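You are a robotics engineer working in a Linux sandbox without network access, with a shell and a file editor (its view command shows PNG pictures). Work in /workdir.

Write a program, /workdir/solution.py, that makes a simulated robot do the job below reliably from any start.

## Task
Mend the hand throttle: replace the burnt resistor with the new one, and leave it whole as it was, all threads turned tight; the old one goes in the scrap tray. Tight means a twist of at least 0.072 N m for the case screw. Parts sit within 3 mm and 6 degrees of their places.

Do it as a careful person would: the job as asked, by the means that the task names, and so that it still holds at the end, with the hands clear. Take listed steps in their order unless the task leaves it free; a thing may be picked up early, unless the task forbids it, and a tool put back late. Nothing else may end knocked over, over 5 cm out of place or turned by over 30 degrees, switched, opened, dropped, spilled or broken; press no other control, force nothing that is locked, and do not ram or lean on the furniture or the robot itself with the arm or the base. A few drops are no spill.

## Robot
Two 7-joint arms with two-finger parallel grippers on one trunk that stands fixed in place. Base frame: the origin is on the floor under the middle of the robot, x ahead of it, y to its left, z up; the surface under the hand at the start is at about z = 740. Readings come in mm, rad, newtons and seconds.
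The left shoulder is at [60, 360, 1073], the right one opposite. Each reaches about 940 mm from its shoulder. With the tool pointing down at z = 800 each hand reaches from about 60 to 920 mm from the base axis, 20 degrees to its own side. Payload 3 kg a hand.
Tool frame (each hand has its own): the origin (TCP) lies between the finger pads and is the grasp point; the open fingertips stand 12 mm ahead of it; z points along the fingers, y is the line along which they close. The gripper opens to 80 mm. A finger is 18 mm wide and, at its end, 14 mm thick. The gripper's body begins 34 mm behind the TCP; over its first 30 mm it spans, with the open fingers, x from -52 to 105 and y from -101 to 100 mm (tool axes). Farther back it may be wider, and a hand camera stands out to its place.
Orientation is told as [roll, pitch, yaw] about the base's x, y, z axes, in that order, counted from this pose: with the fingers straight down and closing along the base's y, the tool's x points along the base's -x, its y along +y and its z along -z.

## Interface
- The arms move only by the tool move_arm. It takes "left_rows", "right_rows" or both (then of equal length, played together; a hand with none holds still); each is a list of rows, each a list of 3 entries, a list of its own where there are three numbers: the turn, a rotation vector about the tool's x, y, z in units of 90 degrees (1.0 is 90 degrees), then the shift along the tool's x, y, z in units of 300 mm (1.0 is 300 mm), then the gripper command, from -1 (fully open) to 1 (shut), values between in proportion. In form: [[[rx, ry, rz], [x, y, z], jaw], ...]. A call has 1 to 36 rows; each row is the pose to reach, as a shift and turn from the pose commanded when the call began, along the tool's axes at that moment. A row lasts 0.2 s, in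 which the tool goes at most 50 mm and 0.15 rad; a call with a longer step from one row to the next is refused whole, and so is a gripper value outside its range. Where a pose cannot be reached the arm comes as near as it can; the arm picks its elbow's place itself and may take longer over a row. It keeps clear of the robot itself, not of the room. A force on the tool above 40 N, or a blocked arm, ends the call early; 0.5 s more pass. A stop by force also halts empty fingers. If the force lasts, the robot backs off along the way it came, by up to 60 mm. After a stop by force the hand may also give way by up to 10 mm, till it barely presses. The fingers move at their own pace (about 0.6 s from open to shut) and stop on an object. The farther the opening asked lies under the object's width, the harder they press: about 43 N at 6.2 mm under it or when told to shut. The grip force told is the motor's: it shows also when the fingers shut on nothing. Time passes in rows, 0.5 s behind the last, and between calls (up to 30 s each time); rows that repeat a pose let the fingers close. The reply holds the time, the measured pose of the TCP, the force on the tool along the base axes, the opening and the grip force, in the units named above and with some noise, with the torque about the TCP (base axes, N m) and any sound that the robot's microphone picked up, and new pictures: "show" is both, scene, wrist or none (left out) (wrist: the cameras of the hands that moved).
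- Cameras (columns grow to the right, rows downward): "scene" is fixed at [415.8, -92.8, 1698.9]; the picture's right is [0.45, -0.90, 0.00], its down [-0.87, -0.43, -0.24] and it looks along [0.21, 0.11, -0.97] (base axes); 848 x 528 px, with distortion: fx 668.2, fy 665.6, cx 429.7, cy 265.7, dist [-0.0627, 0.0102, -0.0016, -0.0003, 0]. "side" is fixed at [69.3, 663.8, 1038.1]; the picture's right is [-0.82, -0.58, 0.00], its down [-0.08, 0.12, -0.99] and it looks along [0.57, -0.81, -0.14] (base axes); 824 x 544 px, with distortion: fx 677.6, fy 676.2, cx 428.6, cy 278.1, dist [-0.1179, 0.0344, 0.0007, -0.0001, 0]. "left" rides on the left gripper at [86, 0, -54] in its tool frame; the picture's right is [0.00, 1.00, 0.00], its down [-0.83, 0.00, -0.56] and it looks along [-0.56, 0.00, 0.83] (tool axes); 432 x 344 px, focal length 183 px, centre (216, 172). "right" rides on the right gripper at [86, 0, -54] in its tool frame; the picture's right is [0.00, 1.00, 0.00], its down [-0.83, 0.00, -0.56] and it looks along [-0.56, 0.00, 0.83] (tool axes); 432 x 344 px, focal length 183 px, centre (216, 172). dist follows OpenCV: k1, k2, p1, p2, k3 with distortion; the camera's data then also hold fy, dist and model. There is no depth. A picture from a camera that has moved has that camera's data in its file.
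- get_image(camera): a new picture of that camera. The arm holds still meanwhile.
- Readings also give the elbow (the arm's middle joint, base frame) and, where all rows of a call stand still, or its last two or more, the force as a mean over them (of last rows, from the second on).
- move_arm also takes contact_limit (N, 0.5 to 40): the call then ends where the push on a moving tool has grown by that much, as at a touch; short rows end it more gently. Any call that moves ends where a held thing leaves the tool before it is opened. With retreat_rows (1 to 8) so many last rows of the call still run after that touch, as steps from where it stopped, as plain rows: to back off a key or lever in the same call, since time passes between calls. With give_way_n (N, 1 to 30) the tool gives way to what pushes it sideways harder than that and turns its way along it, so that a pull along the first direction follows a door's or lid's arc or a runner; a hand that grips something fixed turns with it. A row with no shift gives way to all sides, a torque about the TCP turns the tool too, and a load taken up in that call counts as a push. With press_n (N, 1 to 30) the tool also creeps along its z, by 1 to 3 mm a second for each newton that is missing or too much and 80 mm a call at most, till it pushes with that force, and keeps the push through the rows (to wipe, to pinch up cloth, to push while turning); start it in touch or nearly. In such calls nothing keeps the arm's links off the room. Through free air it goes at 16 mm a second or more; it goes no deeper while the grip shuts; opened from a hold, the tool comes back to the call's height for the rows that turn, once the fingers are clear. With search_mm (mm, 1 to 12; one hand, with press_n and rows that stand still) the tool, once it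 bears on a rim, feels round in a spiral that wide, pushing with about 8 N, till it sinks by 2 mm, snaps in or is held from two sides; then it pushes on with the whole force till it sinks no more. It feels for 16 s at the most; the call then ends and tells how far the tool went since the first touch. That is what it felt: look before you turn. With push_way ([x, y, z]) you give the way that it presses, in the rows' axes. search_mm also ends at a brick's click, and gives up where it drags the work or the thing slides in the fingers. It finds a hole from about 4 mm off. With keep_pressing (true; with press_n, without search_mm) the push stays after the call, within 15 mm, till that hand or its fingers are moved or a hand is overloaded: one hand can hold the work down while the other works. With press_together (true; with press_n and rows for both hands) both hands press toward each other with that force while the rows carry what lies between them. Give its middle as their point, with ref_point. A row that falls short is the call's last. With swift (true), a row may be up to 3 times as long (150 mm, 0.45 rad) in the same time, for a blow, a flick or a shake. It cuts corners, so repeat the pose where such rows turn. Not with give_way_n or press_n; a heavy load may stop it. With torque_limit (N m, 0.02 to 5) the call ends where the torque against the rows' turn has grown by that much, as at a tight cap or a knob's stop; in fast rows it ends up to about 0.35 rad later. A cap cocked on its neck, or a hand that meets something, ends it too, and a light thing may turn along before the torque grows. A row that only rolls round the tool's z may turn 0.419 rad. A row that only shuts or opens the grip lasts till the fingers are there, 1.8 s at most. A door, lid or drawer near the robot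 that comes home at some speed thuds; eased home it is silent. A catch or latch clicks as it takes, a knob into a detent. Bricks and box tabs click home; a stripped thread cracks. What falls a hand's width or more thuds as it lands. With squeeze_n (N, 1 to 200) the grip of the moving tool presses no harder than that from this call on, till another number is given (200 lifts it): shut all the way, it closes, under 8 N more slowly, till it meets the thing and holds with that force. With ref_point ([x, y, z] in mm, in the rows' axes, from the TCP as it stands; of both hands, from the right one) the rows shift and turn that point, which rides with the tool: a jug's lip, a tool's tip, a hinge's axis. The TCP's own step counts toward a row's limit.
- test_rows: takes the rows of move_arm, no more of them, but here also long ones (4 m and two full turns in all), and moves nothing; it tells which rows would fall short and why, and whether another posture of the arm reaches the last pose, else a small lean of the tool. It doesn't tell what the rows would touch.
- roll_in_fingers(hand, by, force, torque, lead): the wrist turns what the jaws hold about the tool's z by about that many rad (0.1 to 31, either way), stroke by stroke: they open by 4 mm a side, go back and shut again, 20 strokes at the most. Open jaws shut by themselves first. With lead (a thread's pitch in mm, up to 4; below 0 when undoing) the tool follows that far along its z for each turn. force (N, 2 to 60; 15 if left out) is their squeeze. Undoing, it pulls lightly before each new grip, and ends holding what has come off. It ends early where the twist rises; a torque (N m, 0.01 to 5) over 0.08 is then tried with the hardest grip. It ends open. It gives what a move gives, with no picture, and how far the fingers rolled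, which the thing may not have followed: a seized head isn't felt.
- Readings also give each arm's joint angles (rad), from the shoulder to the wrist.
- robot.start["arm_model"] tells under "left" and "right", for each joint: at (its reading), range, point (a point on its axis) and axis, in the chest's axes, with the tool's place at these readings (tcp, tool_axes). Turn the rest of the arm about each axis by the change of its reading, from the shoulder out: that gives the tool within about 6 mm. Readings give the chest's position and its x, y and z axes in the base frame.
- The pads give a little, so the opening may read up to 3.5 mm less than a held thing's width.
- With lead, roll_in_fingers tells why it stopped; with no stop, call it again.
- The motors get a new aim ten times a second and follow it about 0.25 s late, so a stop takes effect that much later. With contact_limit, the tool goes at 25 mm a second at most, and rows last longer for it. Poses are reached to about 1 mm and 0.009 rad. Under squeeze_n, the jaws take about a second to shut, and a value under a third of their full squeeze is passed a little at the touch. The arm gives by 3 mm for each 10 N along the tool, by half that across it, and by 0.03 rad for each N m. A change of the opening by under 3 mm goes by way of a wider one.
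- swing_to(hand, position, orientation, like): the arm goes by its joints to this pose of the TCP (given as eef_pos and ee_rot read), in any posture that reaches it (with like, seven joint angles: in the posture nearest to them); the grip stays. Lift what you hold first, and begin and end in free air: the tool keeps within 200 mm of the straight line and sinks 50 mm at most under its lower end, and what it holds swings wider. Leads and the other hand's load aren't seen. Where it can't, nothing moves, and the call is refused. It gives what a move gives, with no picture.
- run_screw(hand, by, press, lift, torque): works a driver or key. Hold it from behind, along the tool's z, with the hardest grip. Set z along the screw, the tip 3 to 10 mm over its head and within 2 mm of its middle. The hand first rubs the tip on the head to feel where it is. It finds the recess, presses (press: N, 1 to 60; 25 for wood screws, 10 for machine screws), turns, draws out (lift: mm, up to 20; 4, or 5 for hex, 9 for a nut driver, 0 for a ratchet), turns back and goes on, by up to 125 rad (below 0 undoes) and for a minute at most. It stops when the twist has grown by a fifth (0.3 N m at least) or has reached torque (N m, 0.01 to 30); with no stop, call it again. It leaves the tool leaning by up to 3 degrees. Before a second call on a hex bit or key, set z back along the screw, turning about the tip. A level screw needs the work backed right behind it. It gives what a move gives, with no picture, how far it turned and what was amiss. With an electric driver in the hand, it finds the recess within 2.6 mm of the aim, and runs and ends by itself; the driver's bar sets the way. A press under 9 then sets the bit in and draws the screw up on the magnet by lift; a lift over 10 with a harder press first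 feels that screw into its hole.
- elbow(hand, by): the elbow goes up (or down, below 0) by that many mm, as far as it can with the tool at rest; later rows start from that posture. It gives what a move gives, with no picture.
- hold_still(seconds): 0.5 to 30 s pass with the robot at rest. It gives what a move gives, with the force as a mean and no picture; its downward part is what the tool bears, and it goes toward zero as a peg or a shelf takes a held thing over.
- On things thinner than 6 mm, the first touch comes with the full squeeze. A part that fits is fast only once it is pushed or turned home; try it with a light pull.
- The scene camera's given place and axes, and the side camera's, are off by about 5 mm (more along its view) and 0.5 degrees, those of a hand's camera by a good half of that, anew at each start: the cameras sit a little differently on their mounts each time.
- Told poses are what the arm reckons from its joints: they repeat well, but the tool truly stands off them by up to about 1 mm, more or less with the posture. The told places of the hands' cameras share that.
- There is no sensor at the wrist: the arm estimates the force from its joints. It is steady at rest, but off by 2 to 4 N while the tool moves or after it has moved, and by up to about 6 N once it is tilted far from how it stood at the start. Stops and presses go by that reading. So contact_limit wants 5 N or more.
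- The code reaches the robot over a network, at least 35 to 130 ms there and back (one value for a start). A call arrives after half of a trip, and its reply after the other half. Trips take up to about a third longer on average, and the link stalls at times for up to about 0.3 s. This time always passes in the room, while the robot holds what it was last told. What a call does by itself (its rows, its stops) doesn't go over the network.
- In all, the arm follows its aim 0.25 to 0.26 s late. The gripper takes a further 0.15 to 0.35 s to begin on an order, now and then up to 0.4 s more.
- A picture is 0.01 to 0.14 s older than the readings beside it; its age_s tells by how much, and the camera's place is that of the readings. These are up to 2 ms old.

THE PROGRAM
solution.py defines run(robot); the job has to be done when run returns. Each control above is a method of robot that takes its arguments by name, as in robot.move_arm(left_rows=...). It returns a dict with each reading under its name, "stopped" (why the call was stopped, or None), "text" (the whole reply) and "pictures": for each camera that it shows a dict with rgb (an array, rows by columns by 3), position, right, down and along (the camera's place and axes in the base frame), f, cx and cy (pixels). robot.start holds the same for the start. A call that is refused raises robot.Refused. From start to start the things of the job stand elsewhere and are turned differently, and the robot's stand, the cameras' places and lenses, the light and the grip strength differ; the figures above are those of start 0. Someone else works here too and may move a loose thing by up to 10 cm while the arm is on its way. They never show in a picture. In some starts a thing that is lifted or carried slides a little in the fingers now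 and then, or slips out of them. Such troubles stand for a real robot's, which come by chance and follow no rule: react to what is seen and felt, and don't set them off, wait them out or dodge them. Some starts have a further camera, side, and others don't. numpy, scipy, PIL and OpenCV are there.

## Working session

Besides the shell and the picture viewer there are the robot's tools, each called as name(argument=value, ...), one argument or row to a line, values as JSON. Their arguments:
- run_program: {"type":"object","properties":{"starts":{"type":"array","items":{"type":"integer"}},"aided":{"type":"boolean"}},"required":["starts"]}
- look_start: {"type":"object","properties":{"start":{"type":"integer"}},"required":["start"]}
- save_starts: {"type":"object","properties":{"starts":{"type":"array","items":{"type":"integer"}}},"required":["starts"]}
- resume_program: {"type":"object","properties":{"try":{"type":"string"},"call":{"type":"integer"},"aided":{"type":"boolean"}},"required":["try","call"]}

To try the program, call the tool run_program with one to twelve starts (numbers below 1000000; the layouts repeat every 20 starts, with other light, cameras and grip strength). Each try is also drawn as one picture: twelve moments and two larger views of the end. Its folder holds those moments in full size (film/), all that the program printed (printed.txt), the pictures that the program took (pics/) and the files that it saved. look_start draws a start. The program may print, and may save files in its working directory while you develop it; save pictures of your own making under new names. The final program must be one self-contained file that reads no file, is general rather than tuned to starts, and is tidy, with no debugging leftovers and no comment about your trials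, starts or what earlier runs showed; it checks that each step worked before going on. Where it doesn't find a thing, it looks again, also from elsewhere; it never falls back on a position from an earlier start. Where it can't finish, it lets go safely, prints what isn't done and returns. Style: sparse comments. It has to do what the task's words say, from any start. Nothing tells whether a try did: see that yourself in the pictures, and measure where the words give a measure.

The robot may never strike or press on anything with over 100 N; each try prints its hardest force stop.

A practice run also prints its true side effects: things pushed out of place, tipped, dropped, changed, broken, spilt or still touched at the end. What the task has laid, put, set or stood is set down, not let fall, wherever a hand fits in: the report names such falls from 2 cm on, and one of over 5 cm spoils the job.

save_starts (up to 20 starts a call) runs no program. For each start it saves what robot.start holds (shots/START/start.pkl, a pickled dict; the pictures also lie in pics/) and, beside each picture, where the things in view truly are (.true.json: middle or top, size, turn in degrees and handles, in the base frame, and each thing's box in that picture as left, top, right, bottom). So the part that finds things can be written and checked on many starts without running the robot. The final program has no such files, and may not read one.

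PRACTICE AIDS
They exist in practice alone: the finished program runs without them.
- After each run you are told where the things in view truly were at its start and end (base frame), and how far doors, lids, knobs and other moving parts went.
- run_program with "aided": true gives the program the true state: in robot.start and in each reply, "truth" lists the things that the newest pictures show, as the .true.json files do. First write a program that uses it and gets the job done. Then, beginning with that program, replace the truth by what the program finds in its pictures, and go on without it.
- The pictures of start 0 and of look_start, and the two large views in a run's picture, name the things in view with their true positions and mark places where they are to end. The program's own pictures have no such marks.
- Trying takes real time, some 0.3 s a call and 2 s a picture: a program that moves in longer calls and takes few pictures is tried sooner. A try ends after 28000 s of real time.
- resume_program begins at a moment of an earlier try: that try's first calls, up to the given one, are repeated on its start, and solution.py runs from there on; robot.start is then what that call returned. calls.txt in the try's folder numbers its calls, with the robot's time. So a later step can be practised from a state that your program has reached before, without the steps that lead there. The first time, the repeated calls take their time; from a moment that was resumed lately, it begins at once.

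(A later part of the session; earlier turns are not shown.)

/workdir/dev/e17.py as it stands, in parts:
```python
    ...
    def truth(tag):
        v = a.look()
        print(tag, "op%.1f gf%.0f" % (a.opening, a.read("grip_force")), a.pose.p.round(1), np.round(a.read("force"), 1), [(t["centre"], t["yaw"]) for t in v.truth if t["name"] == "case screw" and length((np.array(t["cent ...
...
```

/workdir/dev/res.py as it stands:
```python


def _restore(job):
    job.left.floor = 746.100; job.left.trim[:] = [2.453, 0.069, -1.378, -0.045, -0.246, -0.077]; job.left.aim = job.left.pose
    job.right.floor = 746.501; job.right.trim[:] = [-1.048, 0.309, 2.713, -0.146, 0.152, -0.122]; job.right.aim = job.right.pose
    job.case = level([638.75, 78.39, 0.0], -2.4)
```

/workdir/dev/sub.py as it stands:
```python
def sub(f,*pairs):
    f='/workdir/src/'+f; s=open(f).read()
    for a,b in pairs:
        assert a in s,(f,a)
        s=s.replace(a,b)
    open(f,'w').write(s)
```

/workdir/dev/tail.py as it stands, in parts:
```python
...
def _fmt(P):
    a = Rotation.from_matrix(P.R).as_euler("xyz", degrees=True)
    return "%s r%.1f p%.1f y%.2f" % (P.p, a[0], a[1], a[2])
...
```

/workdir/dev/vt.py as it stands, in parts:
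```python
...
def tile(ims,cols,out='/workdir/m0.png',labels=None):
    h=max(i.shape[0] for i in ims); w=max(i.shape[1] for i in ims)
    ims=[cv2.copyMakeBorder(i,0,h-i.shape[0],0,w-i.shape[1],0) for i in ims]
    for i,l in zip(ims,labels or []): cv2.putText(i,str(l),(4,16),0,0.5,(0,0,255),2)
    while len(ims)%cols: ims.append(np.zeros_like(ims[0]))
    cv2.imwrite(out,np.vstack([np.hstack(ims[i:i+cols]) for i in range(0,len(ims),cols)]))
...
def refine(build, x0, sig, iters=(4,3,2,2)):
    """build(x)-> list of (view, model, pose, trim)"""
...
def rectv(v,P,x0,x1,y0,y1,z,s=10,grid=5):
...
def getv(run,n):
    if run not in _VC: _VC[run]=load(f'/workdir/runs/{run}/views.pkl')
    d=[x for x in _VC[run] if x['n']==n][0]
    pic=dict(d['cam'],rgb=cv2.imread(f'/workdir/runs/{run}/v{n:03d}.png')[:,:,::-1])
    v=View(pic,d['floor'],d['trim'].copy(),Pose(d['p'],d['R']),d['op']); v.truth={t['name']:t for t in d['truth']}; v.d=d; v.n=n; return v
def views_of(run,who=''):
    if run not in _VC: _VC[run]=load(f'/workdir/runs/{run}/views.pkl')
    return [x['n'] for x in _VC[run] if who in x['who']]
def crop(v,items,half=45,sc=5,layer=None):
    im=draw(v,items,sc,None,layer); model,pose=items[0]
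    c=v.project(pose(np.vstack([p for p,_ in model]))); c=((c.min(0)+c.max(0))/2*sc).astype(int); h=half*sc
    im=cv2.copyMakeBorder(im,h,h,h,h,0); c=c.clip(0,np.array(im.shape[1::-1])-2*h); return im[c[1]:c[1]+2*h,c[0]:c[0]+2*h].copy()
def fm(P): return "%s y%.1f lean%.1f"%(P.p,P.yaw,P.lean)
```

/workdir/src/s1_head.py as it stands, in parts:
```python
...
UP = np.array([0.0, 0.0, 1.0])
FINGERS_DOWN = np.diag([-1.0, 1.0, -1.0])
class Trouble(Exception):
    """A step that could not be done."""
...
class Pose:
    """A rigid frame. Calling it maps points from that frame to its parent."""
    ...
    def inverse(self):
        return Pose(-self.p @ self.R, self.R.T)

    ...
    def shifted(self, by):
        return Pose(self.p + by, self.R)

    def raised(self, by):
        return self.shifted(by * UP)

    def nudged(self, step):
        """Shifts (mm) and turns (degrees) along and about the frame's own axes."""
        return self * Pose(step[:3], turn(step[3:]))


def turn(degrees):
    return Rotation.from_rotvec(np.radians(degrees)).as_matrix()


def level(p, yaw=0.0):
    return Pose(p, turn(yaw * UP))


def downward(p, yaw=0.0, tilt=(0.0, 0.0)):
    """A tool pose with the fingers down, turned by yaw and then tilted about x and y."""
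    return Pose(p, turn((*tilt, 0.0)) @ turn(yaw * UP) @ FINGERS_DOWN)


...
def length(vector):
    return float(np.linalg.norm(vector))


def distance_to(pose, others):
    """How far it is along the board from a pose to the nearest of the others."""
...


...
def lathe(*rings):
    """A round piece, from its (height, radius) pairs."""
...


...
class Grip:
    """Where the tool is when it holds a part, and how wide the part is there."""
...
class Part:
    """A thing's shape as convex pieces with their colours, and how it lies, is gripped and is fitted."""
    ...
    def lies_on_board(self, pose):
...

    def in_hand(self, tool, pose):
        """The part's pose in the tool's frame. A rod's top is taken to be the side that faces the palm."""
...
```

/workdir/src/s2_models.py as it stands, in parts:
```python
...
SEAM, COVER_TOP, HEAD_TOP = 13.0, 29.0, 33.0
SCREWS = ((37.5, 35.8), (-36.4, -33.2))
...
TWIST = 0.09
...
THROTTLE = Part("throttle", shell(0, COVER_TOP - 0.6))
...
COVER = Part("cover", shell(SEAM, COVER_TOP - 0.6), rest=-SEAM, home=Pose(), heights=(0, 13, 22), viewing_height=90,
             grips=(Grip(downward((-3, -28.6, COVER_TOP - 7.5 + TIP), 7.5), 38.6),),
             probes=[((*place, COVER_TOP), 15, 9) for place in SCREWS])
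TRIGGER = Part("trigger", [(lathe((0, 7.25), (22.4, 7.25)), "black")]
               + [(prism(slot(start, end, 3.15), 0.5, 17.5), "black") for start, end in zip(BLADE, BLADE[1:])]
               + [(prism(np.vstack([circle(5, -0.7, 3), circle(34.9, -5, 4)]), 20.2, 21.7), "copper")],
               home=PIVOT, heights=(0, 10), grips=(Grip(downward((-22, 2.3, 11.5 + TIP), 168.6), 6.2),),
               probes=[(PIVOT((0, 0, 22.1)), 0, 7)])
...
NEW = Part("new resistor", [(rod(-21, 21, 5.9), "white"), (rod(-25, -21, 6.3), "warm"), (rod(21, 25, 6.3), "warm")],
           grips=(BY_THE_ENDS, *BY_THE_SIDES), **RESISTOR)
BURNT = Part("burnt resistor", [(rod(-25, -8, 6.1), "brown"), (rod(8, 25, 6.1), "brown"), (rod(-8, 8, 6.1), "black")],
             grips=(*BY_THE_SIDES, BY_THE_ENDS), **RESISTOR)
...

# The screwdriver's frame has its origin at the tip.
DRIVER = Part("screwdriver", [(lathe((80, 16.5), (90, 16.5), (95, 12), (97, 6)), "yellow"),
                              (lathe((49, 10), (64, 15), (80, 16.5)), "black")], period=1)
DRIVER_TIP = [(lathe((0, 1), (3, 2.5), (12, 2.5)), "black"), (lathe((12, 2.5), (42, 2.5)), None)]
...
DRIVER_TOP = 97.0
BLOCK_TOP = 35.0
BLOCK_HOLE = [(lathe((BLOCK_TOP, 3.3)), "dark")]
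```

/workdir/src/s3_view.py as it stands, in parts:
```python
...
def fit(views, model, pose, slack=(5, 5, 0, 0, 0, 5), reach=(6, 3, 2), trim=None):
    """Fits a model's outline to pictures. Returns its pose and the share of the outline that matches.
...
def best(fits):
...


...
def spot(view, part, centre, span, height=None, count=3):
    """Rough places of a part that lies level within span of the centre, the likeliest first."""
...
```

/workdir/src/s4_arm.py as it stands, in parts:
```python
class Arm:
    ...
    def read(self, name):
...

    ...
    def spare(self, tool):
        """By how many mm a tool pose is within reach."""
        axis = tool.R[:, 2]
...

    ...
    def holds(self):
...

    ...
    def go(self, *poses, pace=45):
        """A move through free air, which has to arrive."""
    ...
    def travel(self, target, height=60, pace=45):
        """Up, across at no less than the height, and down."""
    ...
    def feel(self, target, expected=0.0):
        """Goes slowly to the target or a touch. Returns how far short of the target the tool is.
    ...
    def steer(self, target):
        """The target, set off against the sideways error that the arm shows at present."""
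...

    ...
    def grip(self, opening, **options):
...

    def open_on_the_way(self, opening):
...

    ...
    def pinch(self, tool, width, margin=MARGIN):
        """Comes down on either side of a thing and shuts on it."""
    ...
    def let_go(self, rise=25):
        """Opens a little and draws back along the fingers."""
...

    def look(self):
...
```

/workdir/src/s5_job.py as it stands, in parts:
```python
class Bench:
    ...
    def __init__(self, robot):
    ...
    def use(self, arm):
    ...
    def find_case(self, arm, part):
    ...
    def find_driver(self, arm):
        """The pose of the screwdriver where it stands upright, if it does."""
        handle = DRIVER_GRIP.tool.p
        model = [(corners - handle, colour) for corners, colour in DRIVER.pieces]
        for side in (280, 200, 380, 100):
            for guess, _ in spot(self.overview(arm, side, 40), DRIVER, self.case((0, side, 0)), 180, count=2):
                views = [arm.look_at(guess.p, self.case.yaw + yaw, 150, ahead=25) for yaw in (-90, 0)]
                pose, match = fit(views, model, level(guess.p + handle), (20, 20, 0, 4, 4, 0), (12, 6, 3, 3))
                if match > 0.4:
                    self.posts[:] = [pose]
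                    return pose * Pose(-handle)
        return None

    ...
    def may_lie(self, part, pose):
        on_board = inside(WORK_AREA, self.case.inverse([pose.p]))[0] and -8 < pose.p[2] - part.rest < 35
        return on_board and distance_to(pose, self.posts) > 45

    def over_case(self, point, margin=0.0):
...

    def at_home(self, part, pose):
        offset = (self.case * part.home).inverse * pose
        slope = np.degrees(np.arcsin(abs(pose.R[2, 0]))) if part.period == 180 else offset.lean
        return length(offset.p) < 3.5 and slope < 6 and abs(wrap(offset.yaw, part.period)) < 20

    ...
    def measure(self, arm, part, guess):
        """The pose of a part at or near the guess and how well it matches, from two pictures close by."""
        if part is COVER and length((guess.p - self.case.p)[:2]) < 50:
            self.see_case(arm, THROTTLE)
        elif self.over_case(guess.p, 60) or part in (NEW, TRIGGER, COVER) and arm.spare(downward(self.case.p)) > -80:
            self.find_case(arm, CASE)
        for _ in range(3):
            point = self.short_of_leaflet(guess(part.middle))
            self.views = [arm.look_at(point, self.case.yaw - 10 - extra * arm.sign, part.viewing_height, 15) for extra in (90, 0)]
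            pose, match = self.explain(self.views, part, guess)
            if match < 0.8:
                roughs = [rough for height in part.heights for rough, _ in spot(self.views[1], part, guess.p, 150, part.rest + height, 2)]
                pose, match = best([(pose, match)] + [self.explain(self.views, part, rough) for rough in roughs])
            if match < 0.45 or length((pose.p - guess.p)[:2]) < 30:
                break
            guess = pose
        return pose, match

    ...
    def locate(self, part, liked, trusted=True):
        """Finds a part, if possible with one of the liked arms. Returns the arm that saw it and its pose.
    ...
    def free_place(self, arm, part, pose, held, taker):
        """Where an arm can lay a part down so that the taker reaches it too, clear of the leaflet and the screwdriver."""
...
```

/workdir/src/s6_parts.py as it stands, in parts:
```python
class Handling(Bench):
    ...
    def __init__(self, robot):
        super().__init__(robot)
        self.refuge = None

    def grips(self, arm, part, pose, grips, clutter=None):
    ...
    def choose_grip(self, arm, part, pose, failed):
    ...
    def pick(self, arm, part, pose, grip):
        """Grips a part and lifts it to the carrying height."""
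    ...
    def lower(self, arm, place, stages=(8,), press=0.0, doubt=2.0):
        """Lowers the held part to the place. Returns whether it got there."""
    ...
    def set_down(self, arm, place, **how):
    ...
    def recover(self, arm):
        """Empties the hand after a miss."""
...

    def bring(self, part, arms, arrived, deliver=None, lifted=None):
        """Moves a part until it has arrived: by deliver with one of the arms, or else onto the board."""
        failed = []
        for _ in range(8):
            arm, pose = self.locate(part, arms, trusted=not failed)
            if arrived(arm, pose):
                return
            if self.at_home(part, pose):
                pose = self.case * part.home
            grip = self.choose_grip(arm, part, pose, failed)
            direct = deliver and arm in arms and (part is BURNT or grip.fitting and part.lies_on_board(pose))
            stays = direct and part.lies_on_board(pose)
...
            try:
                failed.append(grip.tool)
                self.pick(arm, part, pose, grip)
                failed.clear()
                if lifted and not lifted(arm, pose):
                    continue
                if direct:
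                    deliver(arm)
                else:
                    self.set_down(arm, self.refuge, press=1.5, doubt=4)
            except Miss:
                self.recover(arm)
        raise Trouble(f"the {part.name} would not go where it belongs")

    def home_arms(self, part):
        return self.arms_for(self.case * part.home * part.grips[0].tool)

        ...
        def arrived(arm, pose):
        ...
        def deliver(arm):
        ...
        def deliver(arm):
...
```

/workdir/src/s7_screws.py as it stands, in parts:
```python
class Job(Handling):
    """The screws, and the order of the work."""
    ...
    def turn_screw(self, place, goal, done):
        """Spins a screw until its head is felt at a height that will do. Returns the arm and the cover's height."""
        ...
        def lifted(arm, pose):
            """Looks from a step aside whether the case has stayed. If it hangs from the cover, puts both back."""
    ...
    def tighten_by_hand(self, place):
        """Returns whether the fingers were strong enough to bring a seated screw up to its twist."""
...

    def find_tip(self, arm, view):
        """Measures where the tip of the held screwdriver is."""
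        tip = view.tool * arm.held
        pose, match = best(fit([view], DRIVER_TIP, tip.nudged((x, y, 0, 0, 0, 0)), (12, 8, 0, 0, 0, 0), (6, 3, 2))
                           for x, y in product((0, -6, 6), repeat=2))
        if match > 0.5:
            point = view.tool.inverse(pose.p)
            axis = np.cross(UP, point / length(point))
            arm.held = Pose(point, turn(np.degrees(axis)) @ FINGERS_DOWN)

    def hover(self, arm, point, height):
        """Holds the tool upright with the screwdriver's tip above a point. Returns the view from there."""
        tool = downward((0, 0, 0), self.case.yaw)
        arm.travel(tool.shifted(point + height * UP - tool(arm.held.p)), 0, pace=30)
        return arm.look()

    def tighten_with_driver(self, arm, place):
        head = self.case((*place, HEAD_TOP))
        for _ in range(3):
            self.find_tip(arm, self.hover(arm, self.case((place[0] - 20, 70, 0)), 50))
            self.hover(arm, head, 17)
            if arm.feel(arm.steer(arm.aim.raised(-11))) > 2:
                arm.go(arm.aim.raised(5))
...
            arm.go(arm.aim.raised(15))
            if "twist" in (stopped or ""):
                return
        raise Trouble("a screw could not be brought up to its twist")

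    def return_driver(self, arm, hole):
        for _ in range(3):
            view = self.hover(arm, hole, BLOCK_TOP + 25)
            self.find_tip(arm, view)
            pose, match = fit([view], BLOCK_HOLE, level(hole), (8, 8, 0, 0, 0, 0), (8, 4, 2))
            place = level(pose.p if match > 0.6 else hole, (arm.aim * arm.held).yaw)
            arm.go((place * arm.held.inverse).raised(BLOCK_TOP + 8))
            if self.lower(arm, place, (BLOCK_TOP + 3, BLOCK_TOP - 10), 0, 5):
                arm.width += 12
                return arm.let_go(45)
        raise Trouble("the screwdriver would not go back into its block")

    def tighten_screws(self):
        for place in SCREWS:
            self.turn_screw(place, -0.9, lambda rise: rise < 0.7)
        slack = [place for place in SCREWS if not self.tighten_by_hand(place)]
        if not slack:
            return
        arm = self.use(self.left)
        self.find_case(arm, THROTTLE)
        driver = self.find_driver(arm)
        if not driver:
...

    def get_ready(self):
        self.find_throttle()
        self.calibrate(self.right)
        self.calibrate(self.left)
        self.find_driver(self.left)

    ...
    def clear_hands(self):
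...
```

View /workdir/m0.png

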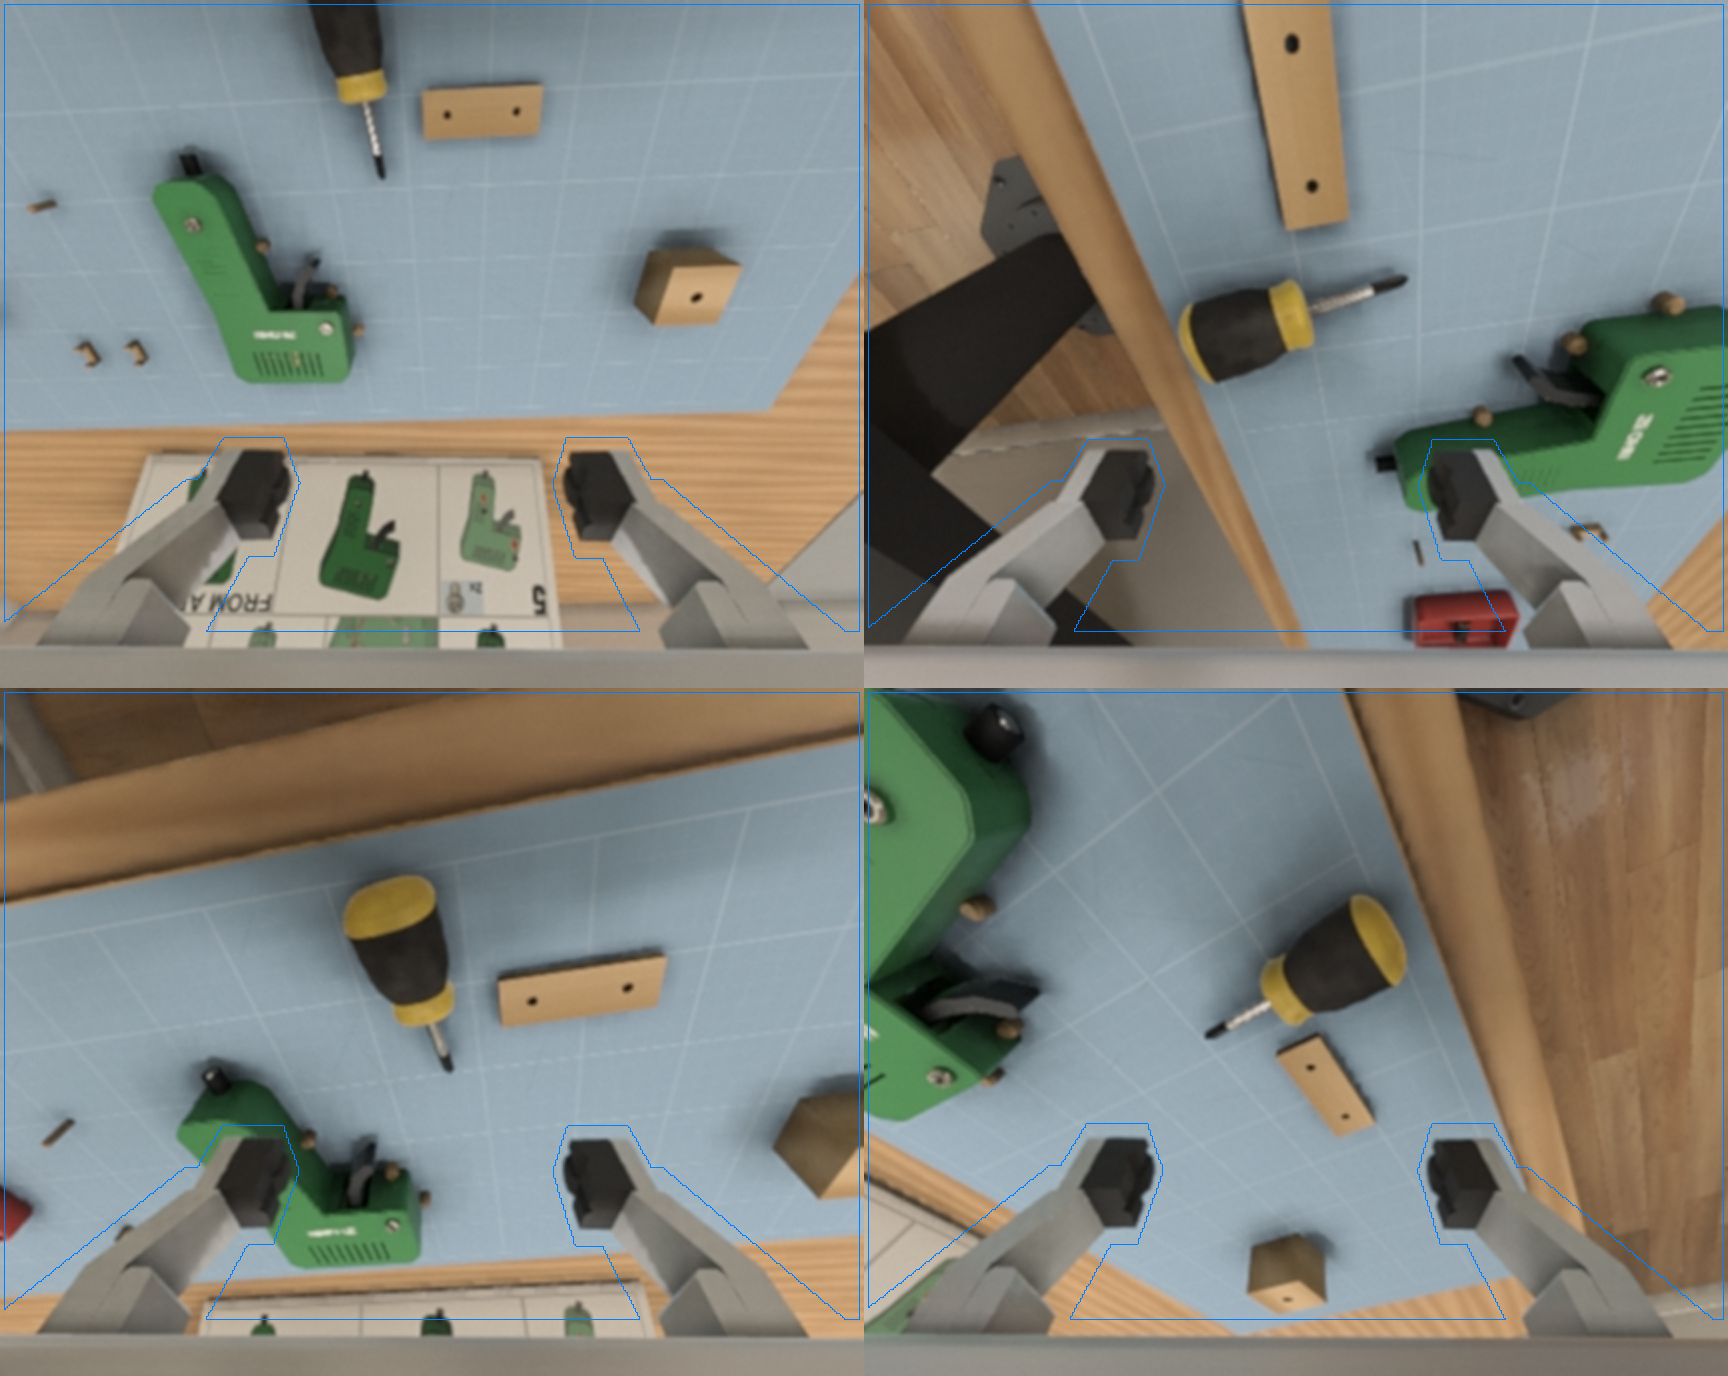

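```bash
cd /workdir; cat > dev/t31.py <<'E'
exec(open('/workdir/dev/vt.py').read())
r='027_start24'
vs=[getv(r,n) for n in (4,6,8)]
def model(q):
    return [(lathe((q[3], q[6]),(q[7],q[8]), (q[9], q[10])), "yellow"),(lathe((q[1], q[4]), (64, q[5]), (q[3], q[6])), "black"),(lathe((q[0],q[2]),(q[1],q[2])),"yellow")]+DRIVER_TIP
def pose(x): return Pose(x[:3], turn((0,0,x[3]))@turn((0,-90+x[4],0)))
x0=[582,170,11,13,4]+[41,50,11.5,87,12,16,16.5,93,14,96,7]
x=refine(lambda x:[(v,model(x[5:]),pose(x),None) for v in vs],x0,[10,10,10,10,10]+[4]*11,iters=(8,5,3,2,2))
print(x)
tile([crop(v,[(model(x[5:]),pose(x))],65,4) for v in vs],3)
E
python3 dev/t31.py
```

```text
cost 0.2755582495048923
[583.56 160.96   7.34   5.47   8.5   43.67  52.5   13.13  86.28  12.4   16.4   16.96  91.65  14.15  94.3    6.62]
```

View /workdir/m0.png

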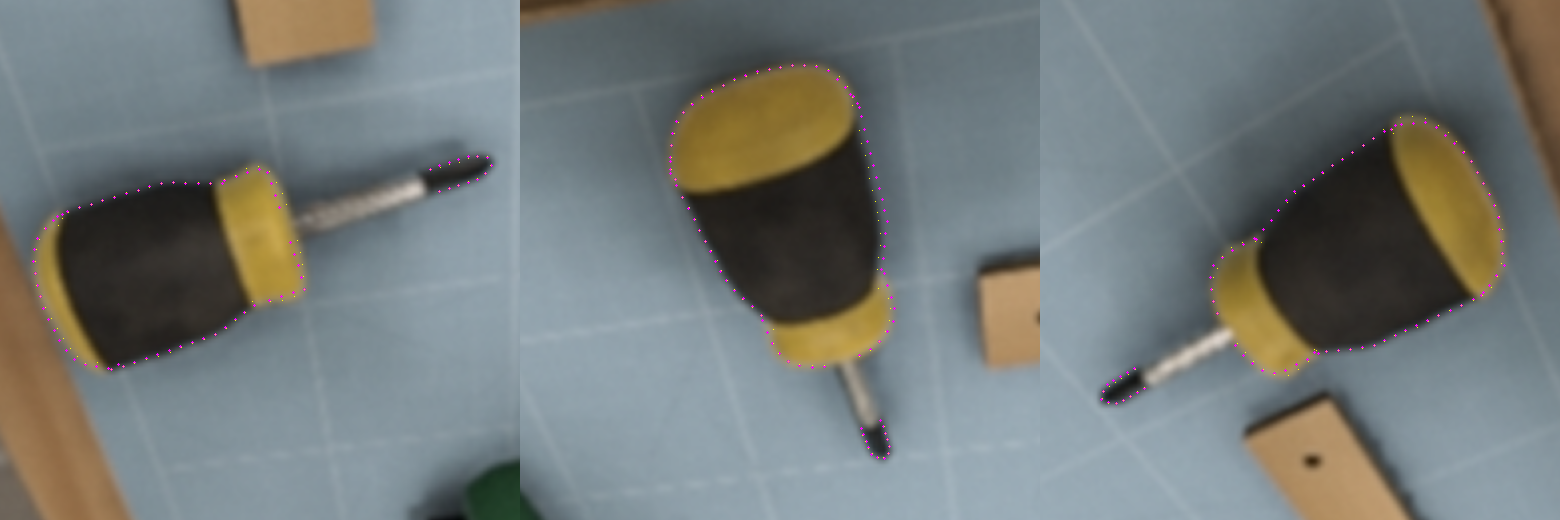

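```bash
cd /workdir; cat > /tmp/ed.py <<'E'
exec(open('/workdir/dev/sub.py').read())
s=open('/workdir/src/s2_models.py').read()
a=s.index('DRIVER = Part('); b=s.index('BLOCK_TOP = ')
s=s[:a]+'''DRIVER = Part("screwdriver", [(lathe((86, 17), (91.5, 14.2), (94.5, 6.6)), "yellow"),
                              (lathe((52.5, 12.4), (64, 16.4), (86, 17)), "black"), (lathe((43.5, 13), (52.5, 13)), "yellow")], period=1)
DRIVER_TIP = [(lathe((0, 1), (3, 2.5), (12, 2.5)), "black"), (lathe((12, 2.5), (43, 2.5)), None)]
DRIVER_GRIP = Grip(downward((0, 0, 74)), 32.0)
DRIVER_TOP = 97.0
LYING = Pose(R=turn((0, -84, 0))) * Pose(-DRIVER_GRIP.tool.p)
FALLEN = Part("fallen screwdriver", [(LYING(corners), colour) for corners, colour in DRIVER.pieces[1::-1] + DRIVER.pieces[2:] + DRIVER_TIP],
              rest=17, slack=(20, 20, 20, 0, 30, 30), heights=(0, 15), viewing_height=90, sure_match=0.6)
'''+s[b:]
open('/workdir/src/s2_models.py','w').write(s)
sub('s5_job.py',('''        elif self.over_case(guess.p, 60) or part in (NEW, TRIGGER, COVER) and arm.spare(downward(self.case.p)) > -80:
''','''        elif part.home and (self.over_case(guess.p, 60) or part is not BURNT and arm.spare(downward(self.case.p)) > -80):
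'''))
E
python3 /tmp/ed.py; cat > dev/t32.py <<'E'
exec(open('/workdir/dev/vt.py').read())
import glob
r='027_start24'
for n in (2,4,6,8):
    v=getv(r,n); S=spot(v,FALLEN,(560,160),200); print([(fm(p),round(s,2)) for p,s in S])
    P,m=fit([getv(r,4),getv(r,6)],FALLEN.pieces,S[0][0],FALLEN.slack); print('   ',fm(P),m)
h=DRIVER_GRIP.tool.p; model=[(c-h,k) for c,k in DRIVER.pieces]
for run in sorted(glob.glob('/workdir/runs/026_*')):
    r=run.split('/')[-1]; ns=views_of(r,'find_driver')[:3]; vs=[getv(r,n) for n in ns]; T=vs[0].truth['stubby screwdriver']
    S=spot(vs[0],DRIVER,T['centre'],180,count=2)
    P,m=fit(vs[1:],model,level(S[0][0].p+h),(20,20,0,4,4,0),(12,6,3,3)); print(r,[round(s,2) for _,s in S],fm(P),round(m,2),(P*Pose((0,0,48-74))).p[:2]-T['centre'][:2], [round(s,2) for _,s in spot(vs[0],FALLEN,T['centre'],300)])
E
python3 dev/t32.py; cat > dev/e20.py <<'E'


def run(robot):
    job = Job(robot); _restore(job)
    arm, pose = job.locate(FALLEN, [job.left, job.right])
    print(arm.side, _fmt(pose))
    def tell(tag):
        t = [t for t in arm.look().truth if "screwdriver" in t["name"]][0]
        c, h = np.array(t["centre"]), np.array(t["handles"][0])
        print(tag, "op %.1f gf %.1f" % (arm.opening, arm.read("grip_force")), "tcp", arm.pose.p, "handle", h - (0, 0, 746), "elev %.0f" % np.degrees(np.arcsin((h - c)[2] / length(h - c))))
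    tool = downward(pose((-6, 0, 0)), pose.yaw)
    arm.open_on_the_way(50); arm.travel(tool.raised(45)); arm.feel(tool)
    arm.grip(0, squeeze_n=3); tell("shut")
    for k in range(4):
        arm.go(arm.aim.raised(15), pace=5); tell("up")
    for sq in (2, 1.5, 1):
        arm.grip(0, squeeze_n=sq); arm.tool("hold_still", seconds=1); tell("sq %s" % sq)
E
dev/build.sh res.py e20.py
```

```text
[('[510.35 154.57  17.  ] y7.5 lean0.0', 0.66)]
    [510.99 153.65  17.47] y5.5 lean2.5 0.8170731707317073
[('[510.35 154.57  17.  ] y7.5 lean0.0', 0.68), ('[430.75 181.1   17.  ] y22.5 lean0.0', 0.48)]
    [510.99 153.65  17.47] y5.5 lean2.5 0.8170731707317073
[('[513.29 154.57  17.  ] y15.0 lean0.0', 0.66)]
    [511.01 153.64  17.45] y5.5 lean2.5 0.8098159509202454
[('[513.29 151.62  17.  ] y15.0 lean0.0', 0.78)]
    [511.   153.65  17.42] y5.5 lean2.5 0.8159509202453987
026_start18 [0.63] [757.44 319.49  74.  ] y0.0 lean2.8 0.43 [-1.17 -2.7 ] []
026_start21 [0.72] [607.77 318.31  74.  ] y0.0 lean2.7 0.42 [-1.13 -3.9 ] []
026_start22 [0.7] [558.32 368.92  74.  ] y-0.0 lean2.1 0.41 [ 0.28 -3.05] []
026_start23 [0.71] [708.11 318.66  74.  ] y0.0 lean2.3 0.42 [ 0.24 -3.39] []
026_start25 [0.72] [659.13 319.82  74.  ] y0.0 lean2.1 0.41 [ 0.65 -1.97] []
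026_start26 [0.72] [758.43 268.34  74.  ] y0.0 lean2.8 0.41 [ 0.52 -3.91] [0.5]
026_start29 [0.7] [657.69 318.6   74.  ] y-0.0 lean2.5 0.45 [-0.4  -3.55] []
026_start30 [0.7] [458.28 367.93  74.  ] y-0.0 lean2.6 0.4 [-0.87 -4.25] []
026_start37 [0.72] [757.99 368.66  74.  ] y-0.0 lean1.4 0.41 [-0.1  -2.98] []
026_start38 [0.71] [758.74 318.64  74.  ] y-0.0 lean2.5 0.45 [-0.33 -3.51] [0.45]
026_start39 [0.7] [708.32 268.12  74.  ] y0.0 lean2.4 0.45 [ 0.58 -3.94] []
026_start7 [0.71] [659.17 368.36  74.  ] y-0.0 lean2.8 0.4 [ 0.07 -3.9 ] []
1483 solution.py
```

resume_program(
  try="runs/023_start24",
  call=519,
  aided=true,
)

```text
start 24: the program ran to its end; ended at 1067 s after 30 calls; force stops 0; side effects: grip driver is still touched; picture: runs/028_start24/film.png
truly, at the start (base frame, mm): new resistor middle [617.0, 191.0, 752.0], turned -88.0 degrees; wiper trigger middle [675.0, 91.0, 760.0], turned -90.0 degrees; throttle cover middle [655.0, 71.0, 767.0], turned -90.0 degrees; case screw middle [677.0, 111.0, 771.0], turned -90.0 degrees; case screw middle [603.0, 42.0, 771.0], turned -90.0 degrees; scrap tray inside top [630.0, -210.0, 750.0], turned -90.0 degrees; stubby screwdriver middle [658.0, 371.0, 794.0], turned 76.0 degrees; scrap tray middle [630.0, -210.0, 757.0], turned -90.0 degrees; throttle work board middle [640.0, 75.0, 760.0], turned -90.0 degrees; throttle case middle [649.0, 71.0, 757.0], turned -90.0 degrees
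truly, at the end (base frame, mm): wiper trigger middle [675.0, 92.0, 760.0], turned -95.0 degrees; throttle cover middle [654.0, 72.0, 767.0], turned -92.0 degrees; case screw middle [677.0, 112.0, 771.0], turned 125.0 degrees; case screw middle [601.0, 45.0, 771.0], turned -169.0 degrees; burnt resistor middle [633.0, -210.0, 757.0], turned -90.0 degrees; scrap tray inside top [631.0, -208.0, 750.0], turned -90.0 degrees; stubby screwdriver middle [536.0, 159.0, 820.0], turned 13.0 degrees; throttle work board middle [641.0, 77.0, 760.0], turned -90.0 degrees; throttle case middle [648.0, 72.0, 757.0], turned -92.0 degrees; scrap tray middle [631.0, -208.0, 757.0], turned -90.0 degrees; throttle leaflet middle [954.0, 82.0, 873.0], turned -93.0 degrees
left [510.9  153.29  17.  ] r0.0 p0.0 y6.42
shut op 31.9 gf 4.3 tcp [505.3 152.4  17.4] handle [511. 153.  17.] elev 7
up op 31.9 gf 4.0 tcp [505.1 153.1  33. ] handle [511. 153.  33.] elev 7
up op 31.9 gf 4.6 tcp [504.8 152.9  48.2] handle [511. 153.  48.] elev 7
up op 31.9 gf 3.9 tcp [504.8 152.9  62.1] handle [511. 153.  62.] elev 7
up op 31.9 gf 4.3 tcp [504.7 152.5  77.3] handle [511. 153.  77.] elev 7
sq 2 op 31.9 gf 3.6 tcp [504.7 152.6  77.3] handle [511. 153.  77.] elev 7
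sq 1.5 op 31.9 gf 3.4 tcp [504.7 152.6  77. ] handle [511. 153.  77.] elev 7
sq 1 op 31.9 gf 3.6 tcp [504.7 152.6  77. ] handle [511. 153.  77.] elev 7
```

```bash
cd /workdir; cat > dev/t32.py <<'E'
exec(open('/workdir/dev/vt.py').read())
import glob
h=DRIVER_GRIP.tool.p
old=[(lathe((80, 16.5), (90, 16.5), (95, 12), (97, 6)), "yellow"),(lathe((49, 10), (64, 15), (80, 16.5)), "black")]
P3=DRIVER.pieces
var={'old':(old,4),'two':(P3[:2],4),'cap':(P3[:1],0),'capz':(P3[:1],-1),'three0':(P3,0)}
ims=[]
for run in sorted(glob.glob('/workdir/runs/026_*')):
    r=run.split('/')[-1]; ns=views_of(r,'find_driver')[:3]; vs=[getv(r,n) for n in ns]; T=vs[0].truth['stubby screwdriver']
    S=spot(vs[0],DRIVER,T['centre'],180,count=2); out=[]
    for k,(pc,tl) in var.items():
        model=[(c-h,q) for c,q in pc]
        P,m=fit(vs[1:],model,level(S[0][0].p+h),(20,20,4*(tl<0),max(tl,0),max(tl,0),0),(12,6,3,3)); out.append('%s %.2f %s'%(k,m,(P.p-np.array(T['handles'][0])+(0,0,746)).round(1)))
        if k=='two' and len(ims)<6: ims+=[crop(v,[(model,P)],40,4) for v in vs[1:]]
    print(r[4:],' '.join(out))
v=getv('026_start18',493); ims.append(rectv(v,level((759.6,316.5,0)),-25,25,-25,25,35,6,5))
tile(ims,4)
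E
python3 dev/t32.py
```

```text
start18 old 0.66 [-1.4  1.2  0. ] two 0.41 [-0.5  0.5  0. ] cap 0.59 [-1.   1.1  0. ] capz 0.62 [-1.2  1.5  1.3] three0 0.41 [-0.5  0.4  0. ]
start21 old 0.59 [-1.   0.1  0. ] two 0.41 [-0.3 -0.7  0. ] cap 0.55 [-0.9 -0.1  0. ] capz 0.61 [-1.   0.3  1. ] three0 0.39 [-0.3 -0.8  0. ]
start22 old 0.67 [-0.6  0.6  0. ] two 0.40 [ 0.3 -0.1  0. ] cap 0.59 [-0.1  0.5  0. ] capz 0.67 [-0.6  1.   1.8] three0 0.39 [ 0.3 -0.1  0. ]
start23 old 0.67 [-0.8  0.3  0. ] two 0.42 [-0.1 -0.5  0. ] cap 0.58 [-0.2  0.2  0. ] capz 0.59 [-0.5  0.4  0.9] three0 0.39 [ 0.1 -0.5  0. ]
start25 old 0.57 [0.5 1.6 0. ] two 0.40 [1.3 0.7 0. ] cap 0.59 [0.6 1.7 0. ] capz 0.65 [0.3 2.4 1.7] three0 0.35 [1.2 0.7 0. ]
start26 old 0.62 [-0.7  0.2  0. ] two 0.39 [ 0.1 -0.6  0. ] cap 0.54 [-0.2 -0.1  0. ] capz 0.60 [-0.4  0.3  1.4] three0 0.34 [ 0.3 -0.5  0. ]
start29 old 0.66 [-1.2  0.4  0. ] two 0.44 [-0.4 -0.4  0. ] cap 0.56 [-0.7  0.1  0. ] capz 0.66 [-0.9  0.3  0.8] three0 0.37 [-0.3 -0.3  0. ]
start30 old 0.61 [-0.5 -0.4  0. ] two 0.42 [ 0.2 -1.   0. ] cap 0.62 [-0.4 -0.4  0. ] capz 0.65 [-0.7 -0.1  0.9] three0 0.40 [ 0.3 -1.   0. ]
start37 old 0.60 [-0.8  0.6  0. ] two 0.44 [-0.1 -0.3  0. ] cap 0.57 [-0.5  0.5  0. ] capz 0.60 [-0.7  0.8  1.1] three0 0.40 [-0.1 -0.5  0. ]
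start38 old 0.66 [-0.   0.4  0. ] two 0.42 [ 0.7 -0.3  0. ] cap 0.59 [0.4 0.2 0. ] capz 0.66 [0.  0.4 0.9] three0 0.38 [ 0.8 -0.2  0. ]
start39 old 0.60 [-0.4 -0.3  0. ] two 0.45 [ 0.3 -1.   0. ] cap 0.60 [-0.2 -0.1  0. ] capz 0.63 [-0.4  0.3  0.9] three0 0.41 [ 0.4 -1.1  0. ]
start7 old 0.60 [0.2 0.2 0. ] two 0.39 [ 1.  -0.6  0. ] cap 0.52 [ 0.6 -0.1  0. ] capz 0.64 [0.2 0.2 1.6] three0 0.32 [ 1.  -0.7  0. ]
```

View /workdir/m0.png

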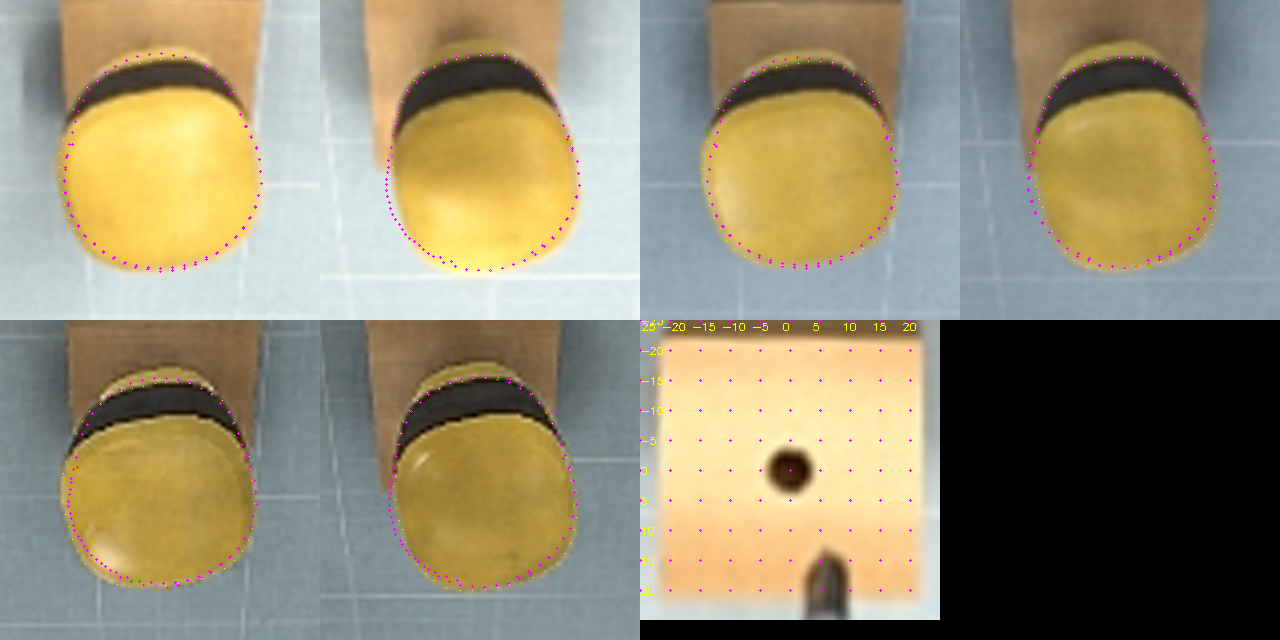

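```bash
cd /workdir; cat > /tmp/ed.py <<'E'
exec(open('/workdir/dev/sub.py').read())
s=open('/workdir/src/s2_models.py').read()
a=s.index("# The screwdriver's frame")
s=s[:a]+'''# The screwdriver's frame has its origin in the handle, where it is gripped.
SHANK = 74.0
DRIVER_WIDTH, DRIVER_TOP = 32.0, 97.0
DRIVER = Part("screwdriver", [(lathe((-21.5, 12.4), (-10, 16.4), (12, 17)), "black"), (lathe((-30.5, 13), (-21.5, 13)), "yellow"),
                              (lathe((12, 17), (17.5, 14.2), (20.5, 6.6)), "yellow")], rest=SHANK, period=1)
DRIVER_TIP = [(lathe((0, 1), (3, 2.5), (12, 2.5)), "black"), (lathe((12, 2.5), (43, 2.5)), None)]
LYING = Pose(R=turn((0, -84, 0)))
FALLEN = Part("fallen screwdriver", [(LYING(corners), colour) for corners, colour in DRIVER.pieces]
              + [(LYING(corners - SHANK * UP), colour) for corners, colour in DRIVER_TIP],
              rest=17, slack=(20, 20, 20, 0, 30, 30), heights=(0, 15), viewing_height=90, sure_match=0.6,
              grips=(Grip(downward((0, 0, 0), 180, (0, -24)), DRIVER_WIDTH),))
BLOCK_TOP, BLOCK_SIDE = 35.0, 22.0
BLOCK_HOLE = [(lathe((BLOCK_TOP, 3.3)), "dark")]


'''
open('/workdir/src/s2_models.py','w').write(s)
sub('s5_job.py',('''        handle = DRIVER_GRIP.tool.p
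        model = [(corners - handle, colour) for corners, colour in DRIVER.pieces]
''',''),
('''fit(views, model, level(guess.p + handle), (20, 20, 0, 4, 4, 0), (12, 6, 3, 3))''','''fit(views, DRIVER.pieces[-1:], guess, (20, 20, 12, 0, 0, 0), (12, 6, 3, 3))'''),
('return pose * Pose(-handle)','return pose'),
('''    def at_home(self, part, pose):
''','''    def at_home(self, part, pose):
        if not part.home:
            return False
'''),
('''        return on_board and distance_to(pose, self.posts) > 45
''','''        return on_board and distance_to(pose, self.posts) > 45
'''))
s=open('/workdir/src/s6_parts.py').read()
a=s.index('    def bring('); b=s.index('    def home_arms')
s=s[:a]+'''    def handle(self, arm, part, pose, arms, deliver, failed, lifted=None):
        """Picks a part up and delivers it, or lays it on the board if this arm or this grip will not do for that."""
        if self.at_home(part, pose):
            pose = self.case * part.home
        grip = self.choose_grip(arm, part, pose, failed)
        direct = deliver and arm in arms and (part in (BURNT, FALLEN) or grip.fitting and part.lies_on_board(pose))
        stays = direct and (part is FALLEN or part.lies_on_board(pose))
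        self.refuge = pose if stays else self.free_place(arm, part, pose, part.in_hand(grip.tool, pose), arms[0])
        try:
            failed.append(grip.tool)
            self.pick(arm, part, pose, grip)
            failed.clear()
            if lifted and not lifted(arm, pose):
                return
            if direct:
                deliver(arm)
            else:
                self.set_down(arm, self.refuge, press=1.5, doubt=4)
        except Miss:
            self.recover(arm)

    def bring(self, part, arms, arrived, deliver=None, lifted=None):
        """Moves a part until it has arrived: by deliver with one of the arms, or else onto the board."""
        failed = []
        for _ in range(8):
            arm, pose = self.locate(part, arms, trusted=not failed)
            if arrived(arm, pose):
                return
            self.handle(arm, part, pose, arms, deliver, failed, lifted)
        raise Trouble(f"the {part.name} would not go where it belongs")

'''+s[b:]
open('/workdir/src/s6_parts.py','w').write(s)
sub('s6_parts.py',('''        super().__init__(robot)
        self.refuge = None
''','''        super().__init__(robot)
        self.refuge = self.hole = None
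'''))
s=open('/workdir/src/s7_screws.py').read()
a=s.index('    def find_tip('); b=s.index('    def get_ready')
s=s[:a]+'''    def hover(self, arm, point, height):
        """Holds the tool upright with the screwdriver's tip above a point."""
        tool = downward((0, 0, 0), self.case.yaw)
        arm.travel(tool.shifted(point + height * UP - tool(arm.held.p)), 0, pace=30)

    def find_tip(self, arm, view):
        tip = view.tool * arm.held
        pose, match = best(fit([view], DRIVER_TIP, tip.nudged((x, y, 0, 0, 0, 0)), (12, 8, 0, 0, 0, 0), (6, 3, 2))
                           for x, y in product((0, -6, 6), repeat=2))
        if match > 0.5:
            point = view.tool.inverse(pose.p)
            axis = np.cross(UP, point / length(point))
            arm.held = Pose(point, turn(np.degrees(axis)) @ FINGERS_DOWN)

    def gauge_driver(self, arm):
        """Measures where the tip of the held screwdriver is: how far down by touching the board, the rest by eye."""
        bare = self.case((-10, 95, 0))
        self.hover(arm, bare, 24)
        arm.feel(arm.aim.raised(-34))
        arm.held.p *= arm.pose.p[2] / arm.held.p[2]
        self.hover(arm, bare, 24)
        self.find_tip(arm, arm.look())

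    def see_hole(self, view):
        pose, match = fit([view], BLOCK_HOLE, self.hole, (8, 8, 0, 0, 0, 0), (8, 4, 2))
        if match > 0.6:
            self.hole = pose

    def take_driver(self, arm, driver):
        tool = downward(driver.p, self.case.yaw)
        self.hole = level(driver.p * (1, 1, 0), self.case.yaw)
        arm.open_on_the_way(60)
        arm.travel(tool.raised(45))
        arm.pinch(tool, DRIVER_WIDTH, 28)
        arm.load, arm.held = DRIVER, Pose(SHANK * UP, FINGERS_DOWN)
        arm.go(arm.aim.raised(BLOCK_TOP + 25), pace=7)
        self.see_hole(arm.look())

    def swing_upright(self, arm):
        """Turns the screwdriver in a light grip until it points along the fingers, with its tip against the block."""
        along, _, ahead = (arm.held * LYING)(-UP) - arm.held.p
        side, lean = np.sign(along), np.degrees(np.arccos(ahead)) - 33
        upright = self.hole * downward((0, -side * (BLOCK_SIDE + 2.5), SHANK + 9), -90)
        tilted = upright.nudged((0, 0, 0, 0, -side * lean, 0))
        start = tilted.shifted(self.hole.R @ (0, -side * 55, 0))
        arm.travel(start, 0, pace=20)
        arm.grip(0, squeeze_n=8)
        arm.go(tilted, upright, pace=5)
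        arm.grip(0, squeeze_n=200)
        arm.load, arm.held = DRIVER, Pose(SHANK * UP, FINGERS_DOWN)
        arm.go(Pose(start.p, upright.R))

    def drive(self, arm, place):
        """Returns whether the screwdriver has brought a screw up to its twist."""
        self.gauge_driver(arm)
        head = self.case((*place, HEAD_TOP))
        self.hover(arm, head, 20)
        if arm.feel(arm.steer(arm.aim.raised(-14))) > 2:
            arm.go(arm.aim.raised(25))
            return False
        stopped = arm.tool("run_screw", by=7.0, press=10, lift=4, torque=TWIST + 0.02)
        arm.go(arm.aim.raised(15))
        return "twist" in (stopped or "")

    def return_driver(self, arm):
        """Stands the screwdriver in its block. Once its tip is well inside the hole, any stop is the bottom."""
        self.gauge_driver(arm)
        self.hover(arm, self.hole.p, BLOCK_TOP + 25)
        view = arm.look()
        self.find_tip(arm, view)
        self.see_hole(view)
        place = level(self.hole.p, (arm.aim * arm.held).yaw)
        arm.go((place * arm.held.inverse).raised(BLOCK_TOP + 22))
        if self.lower(arm, place, (BLOCK_TOP + 3, BLOCK_TOP - 10), 0, BLOCK_TOP):
            arm.width += 12
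            arm.let_go(45)
        else:
            arm.go(arm.aim.raised(30))

    def tighten_with_driver(self, slack):
        """Tightens the slack screws and puts the screwdriver back, picking it up again whenever it falls."""
        arm, failed, drives = self.use(self.left), [], 4 + len(slack)
        self.find_case(arm, THROTTLE)
        for _ in range(18):
            try:
                if arm.load and slack and drives:
                    drives -= 1
                    if self.drive(arm, slack[0]):
                        slack.pop(0)
                elif arm.load:
                    self.return_driver(arm)
                elif driver := self.find_driver(self.use(arm)):
                    if not (slack and drives) and driver.p[2] < SHANK + 7:
                        return
                    self.take_driver(arm, driver)
                elif self.hole:
                    finder, pose = self.locate(FALLEN, [arm], trusted=False)
                    self.handle(finder, FALLEN, pose, [arm], self.swing_upright, failed)
                else:
                    raise Trouble("the screwdriver was not found")
            except Miss:
                if not arm.holds():
                    arm.let_go(45)
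        raise Trouble("the screwdriver would not go back into its block")

    def tighten_screws(self):
        for place in SCREWS:
            self.turn_screw(place, -0.9, lambda rise: rise < 0.7)
        slack = [place for place in SCREWS if not self.tighten_by_hand(place)]
        if slack:
            self.tighten_with_driver(slack)
        if slack:
            raise Trouble("a screw could not be brought up to its twist")

'''+s[b:]
open('/workdir/src/s7_screws.py','w').write(s)
E
python3 /tmp/ed.py; cat > dev/e20.py <<'E'


def run(robot):
    job = Job(robot); _restore(job)
    job.hole = level((658, 370, 0), -2)
    slack = [SCREWS[1]]
    job.tighten_with_driver(slack)
    print(slack)
    job.clear_hands()
E
dev/build.sh res.py e20.py
```

```text
1529 solution.py
```

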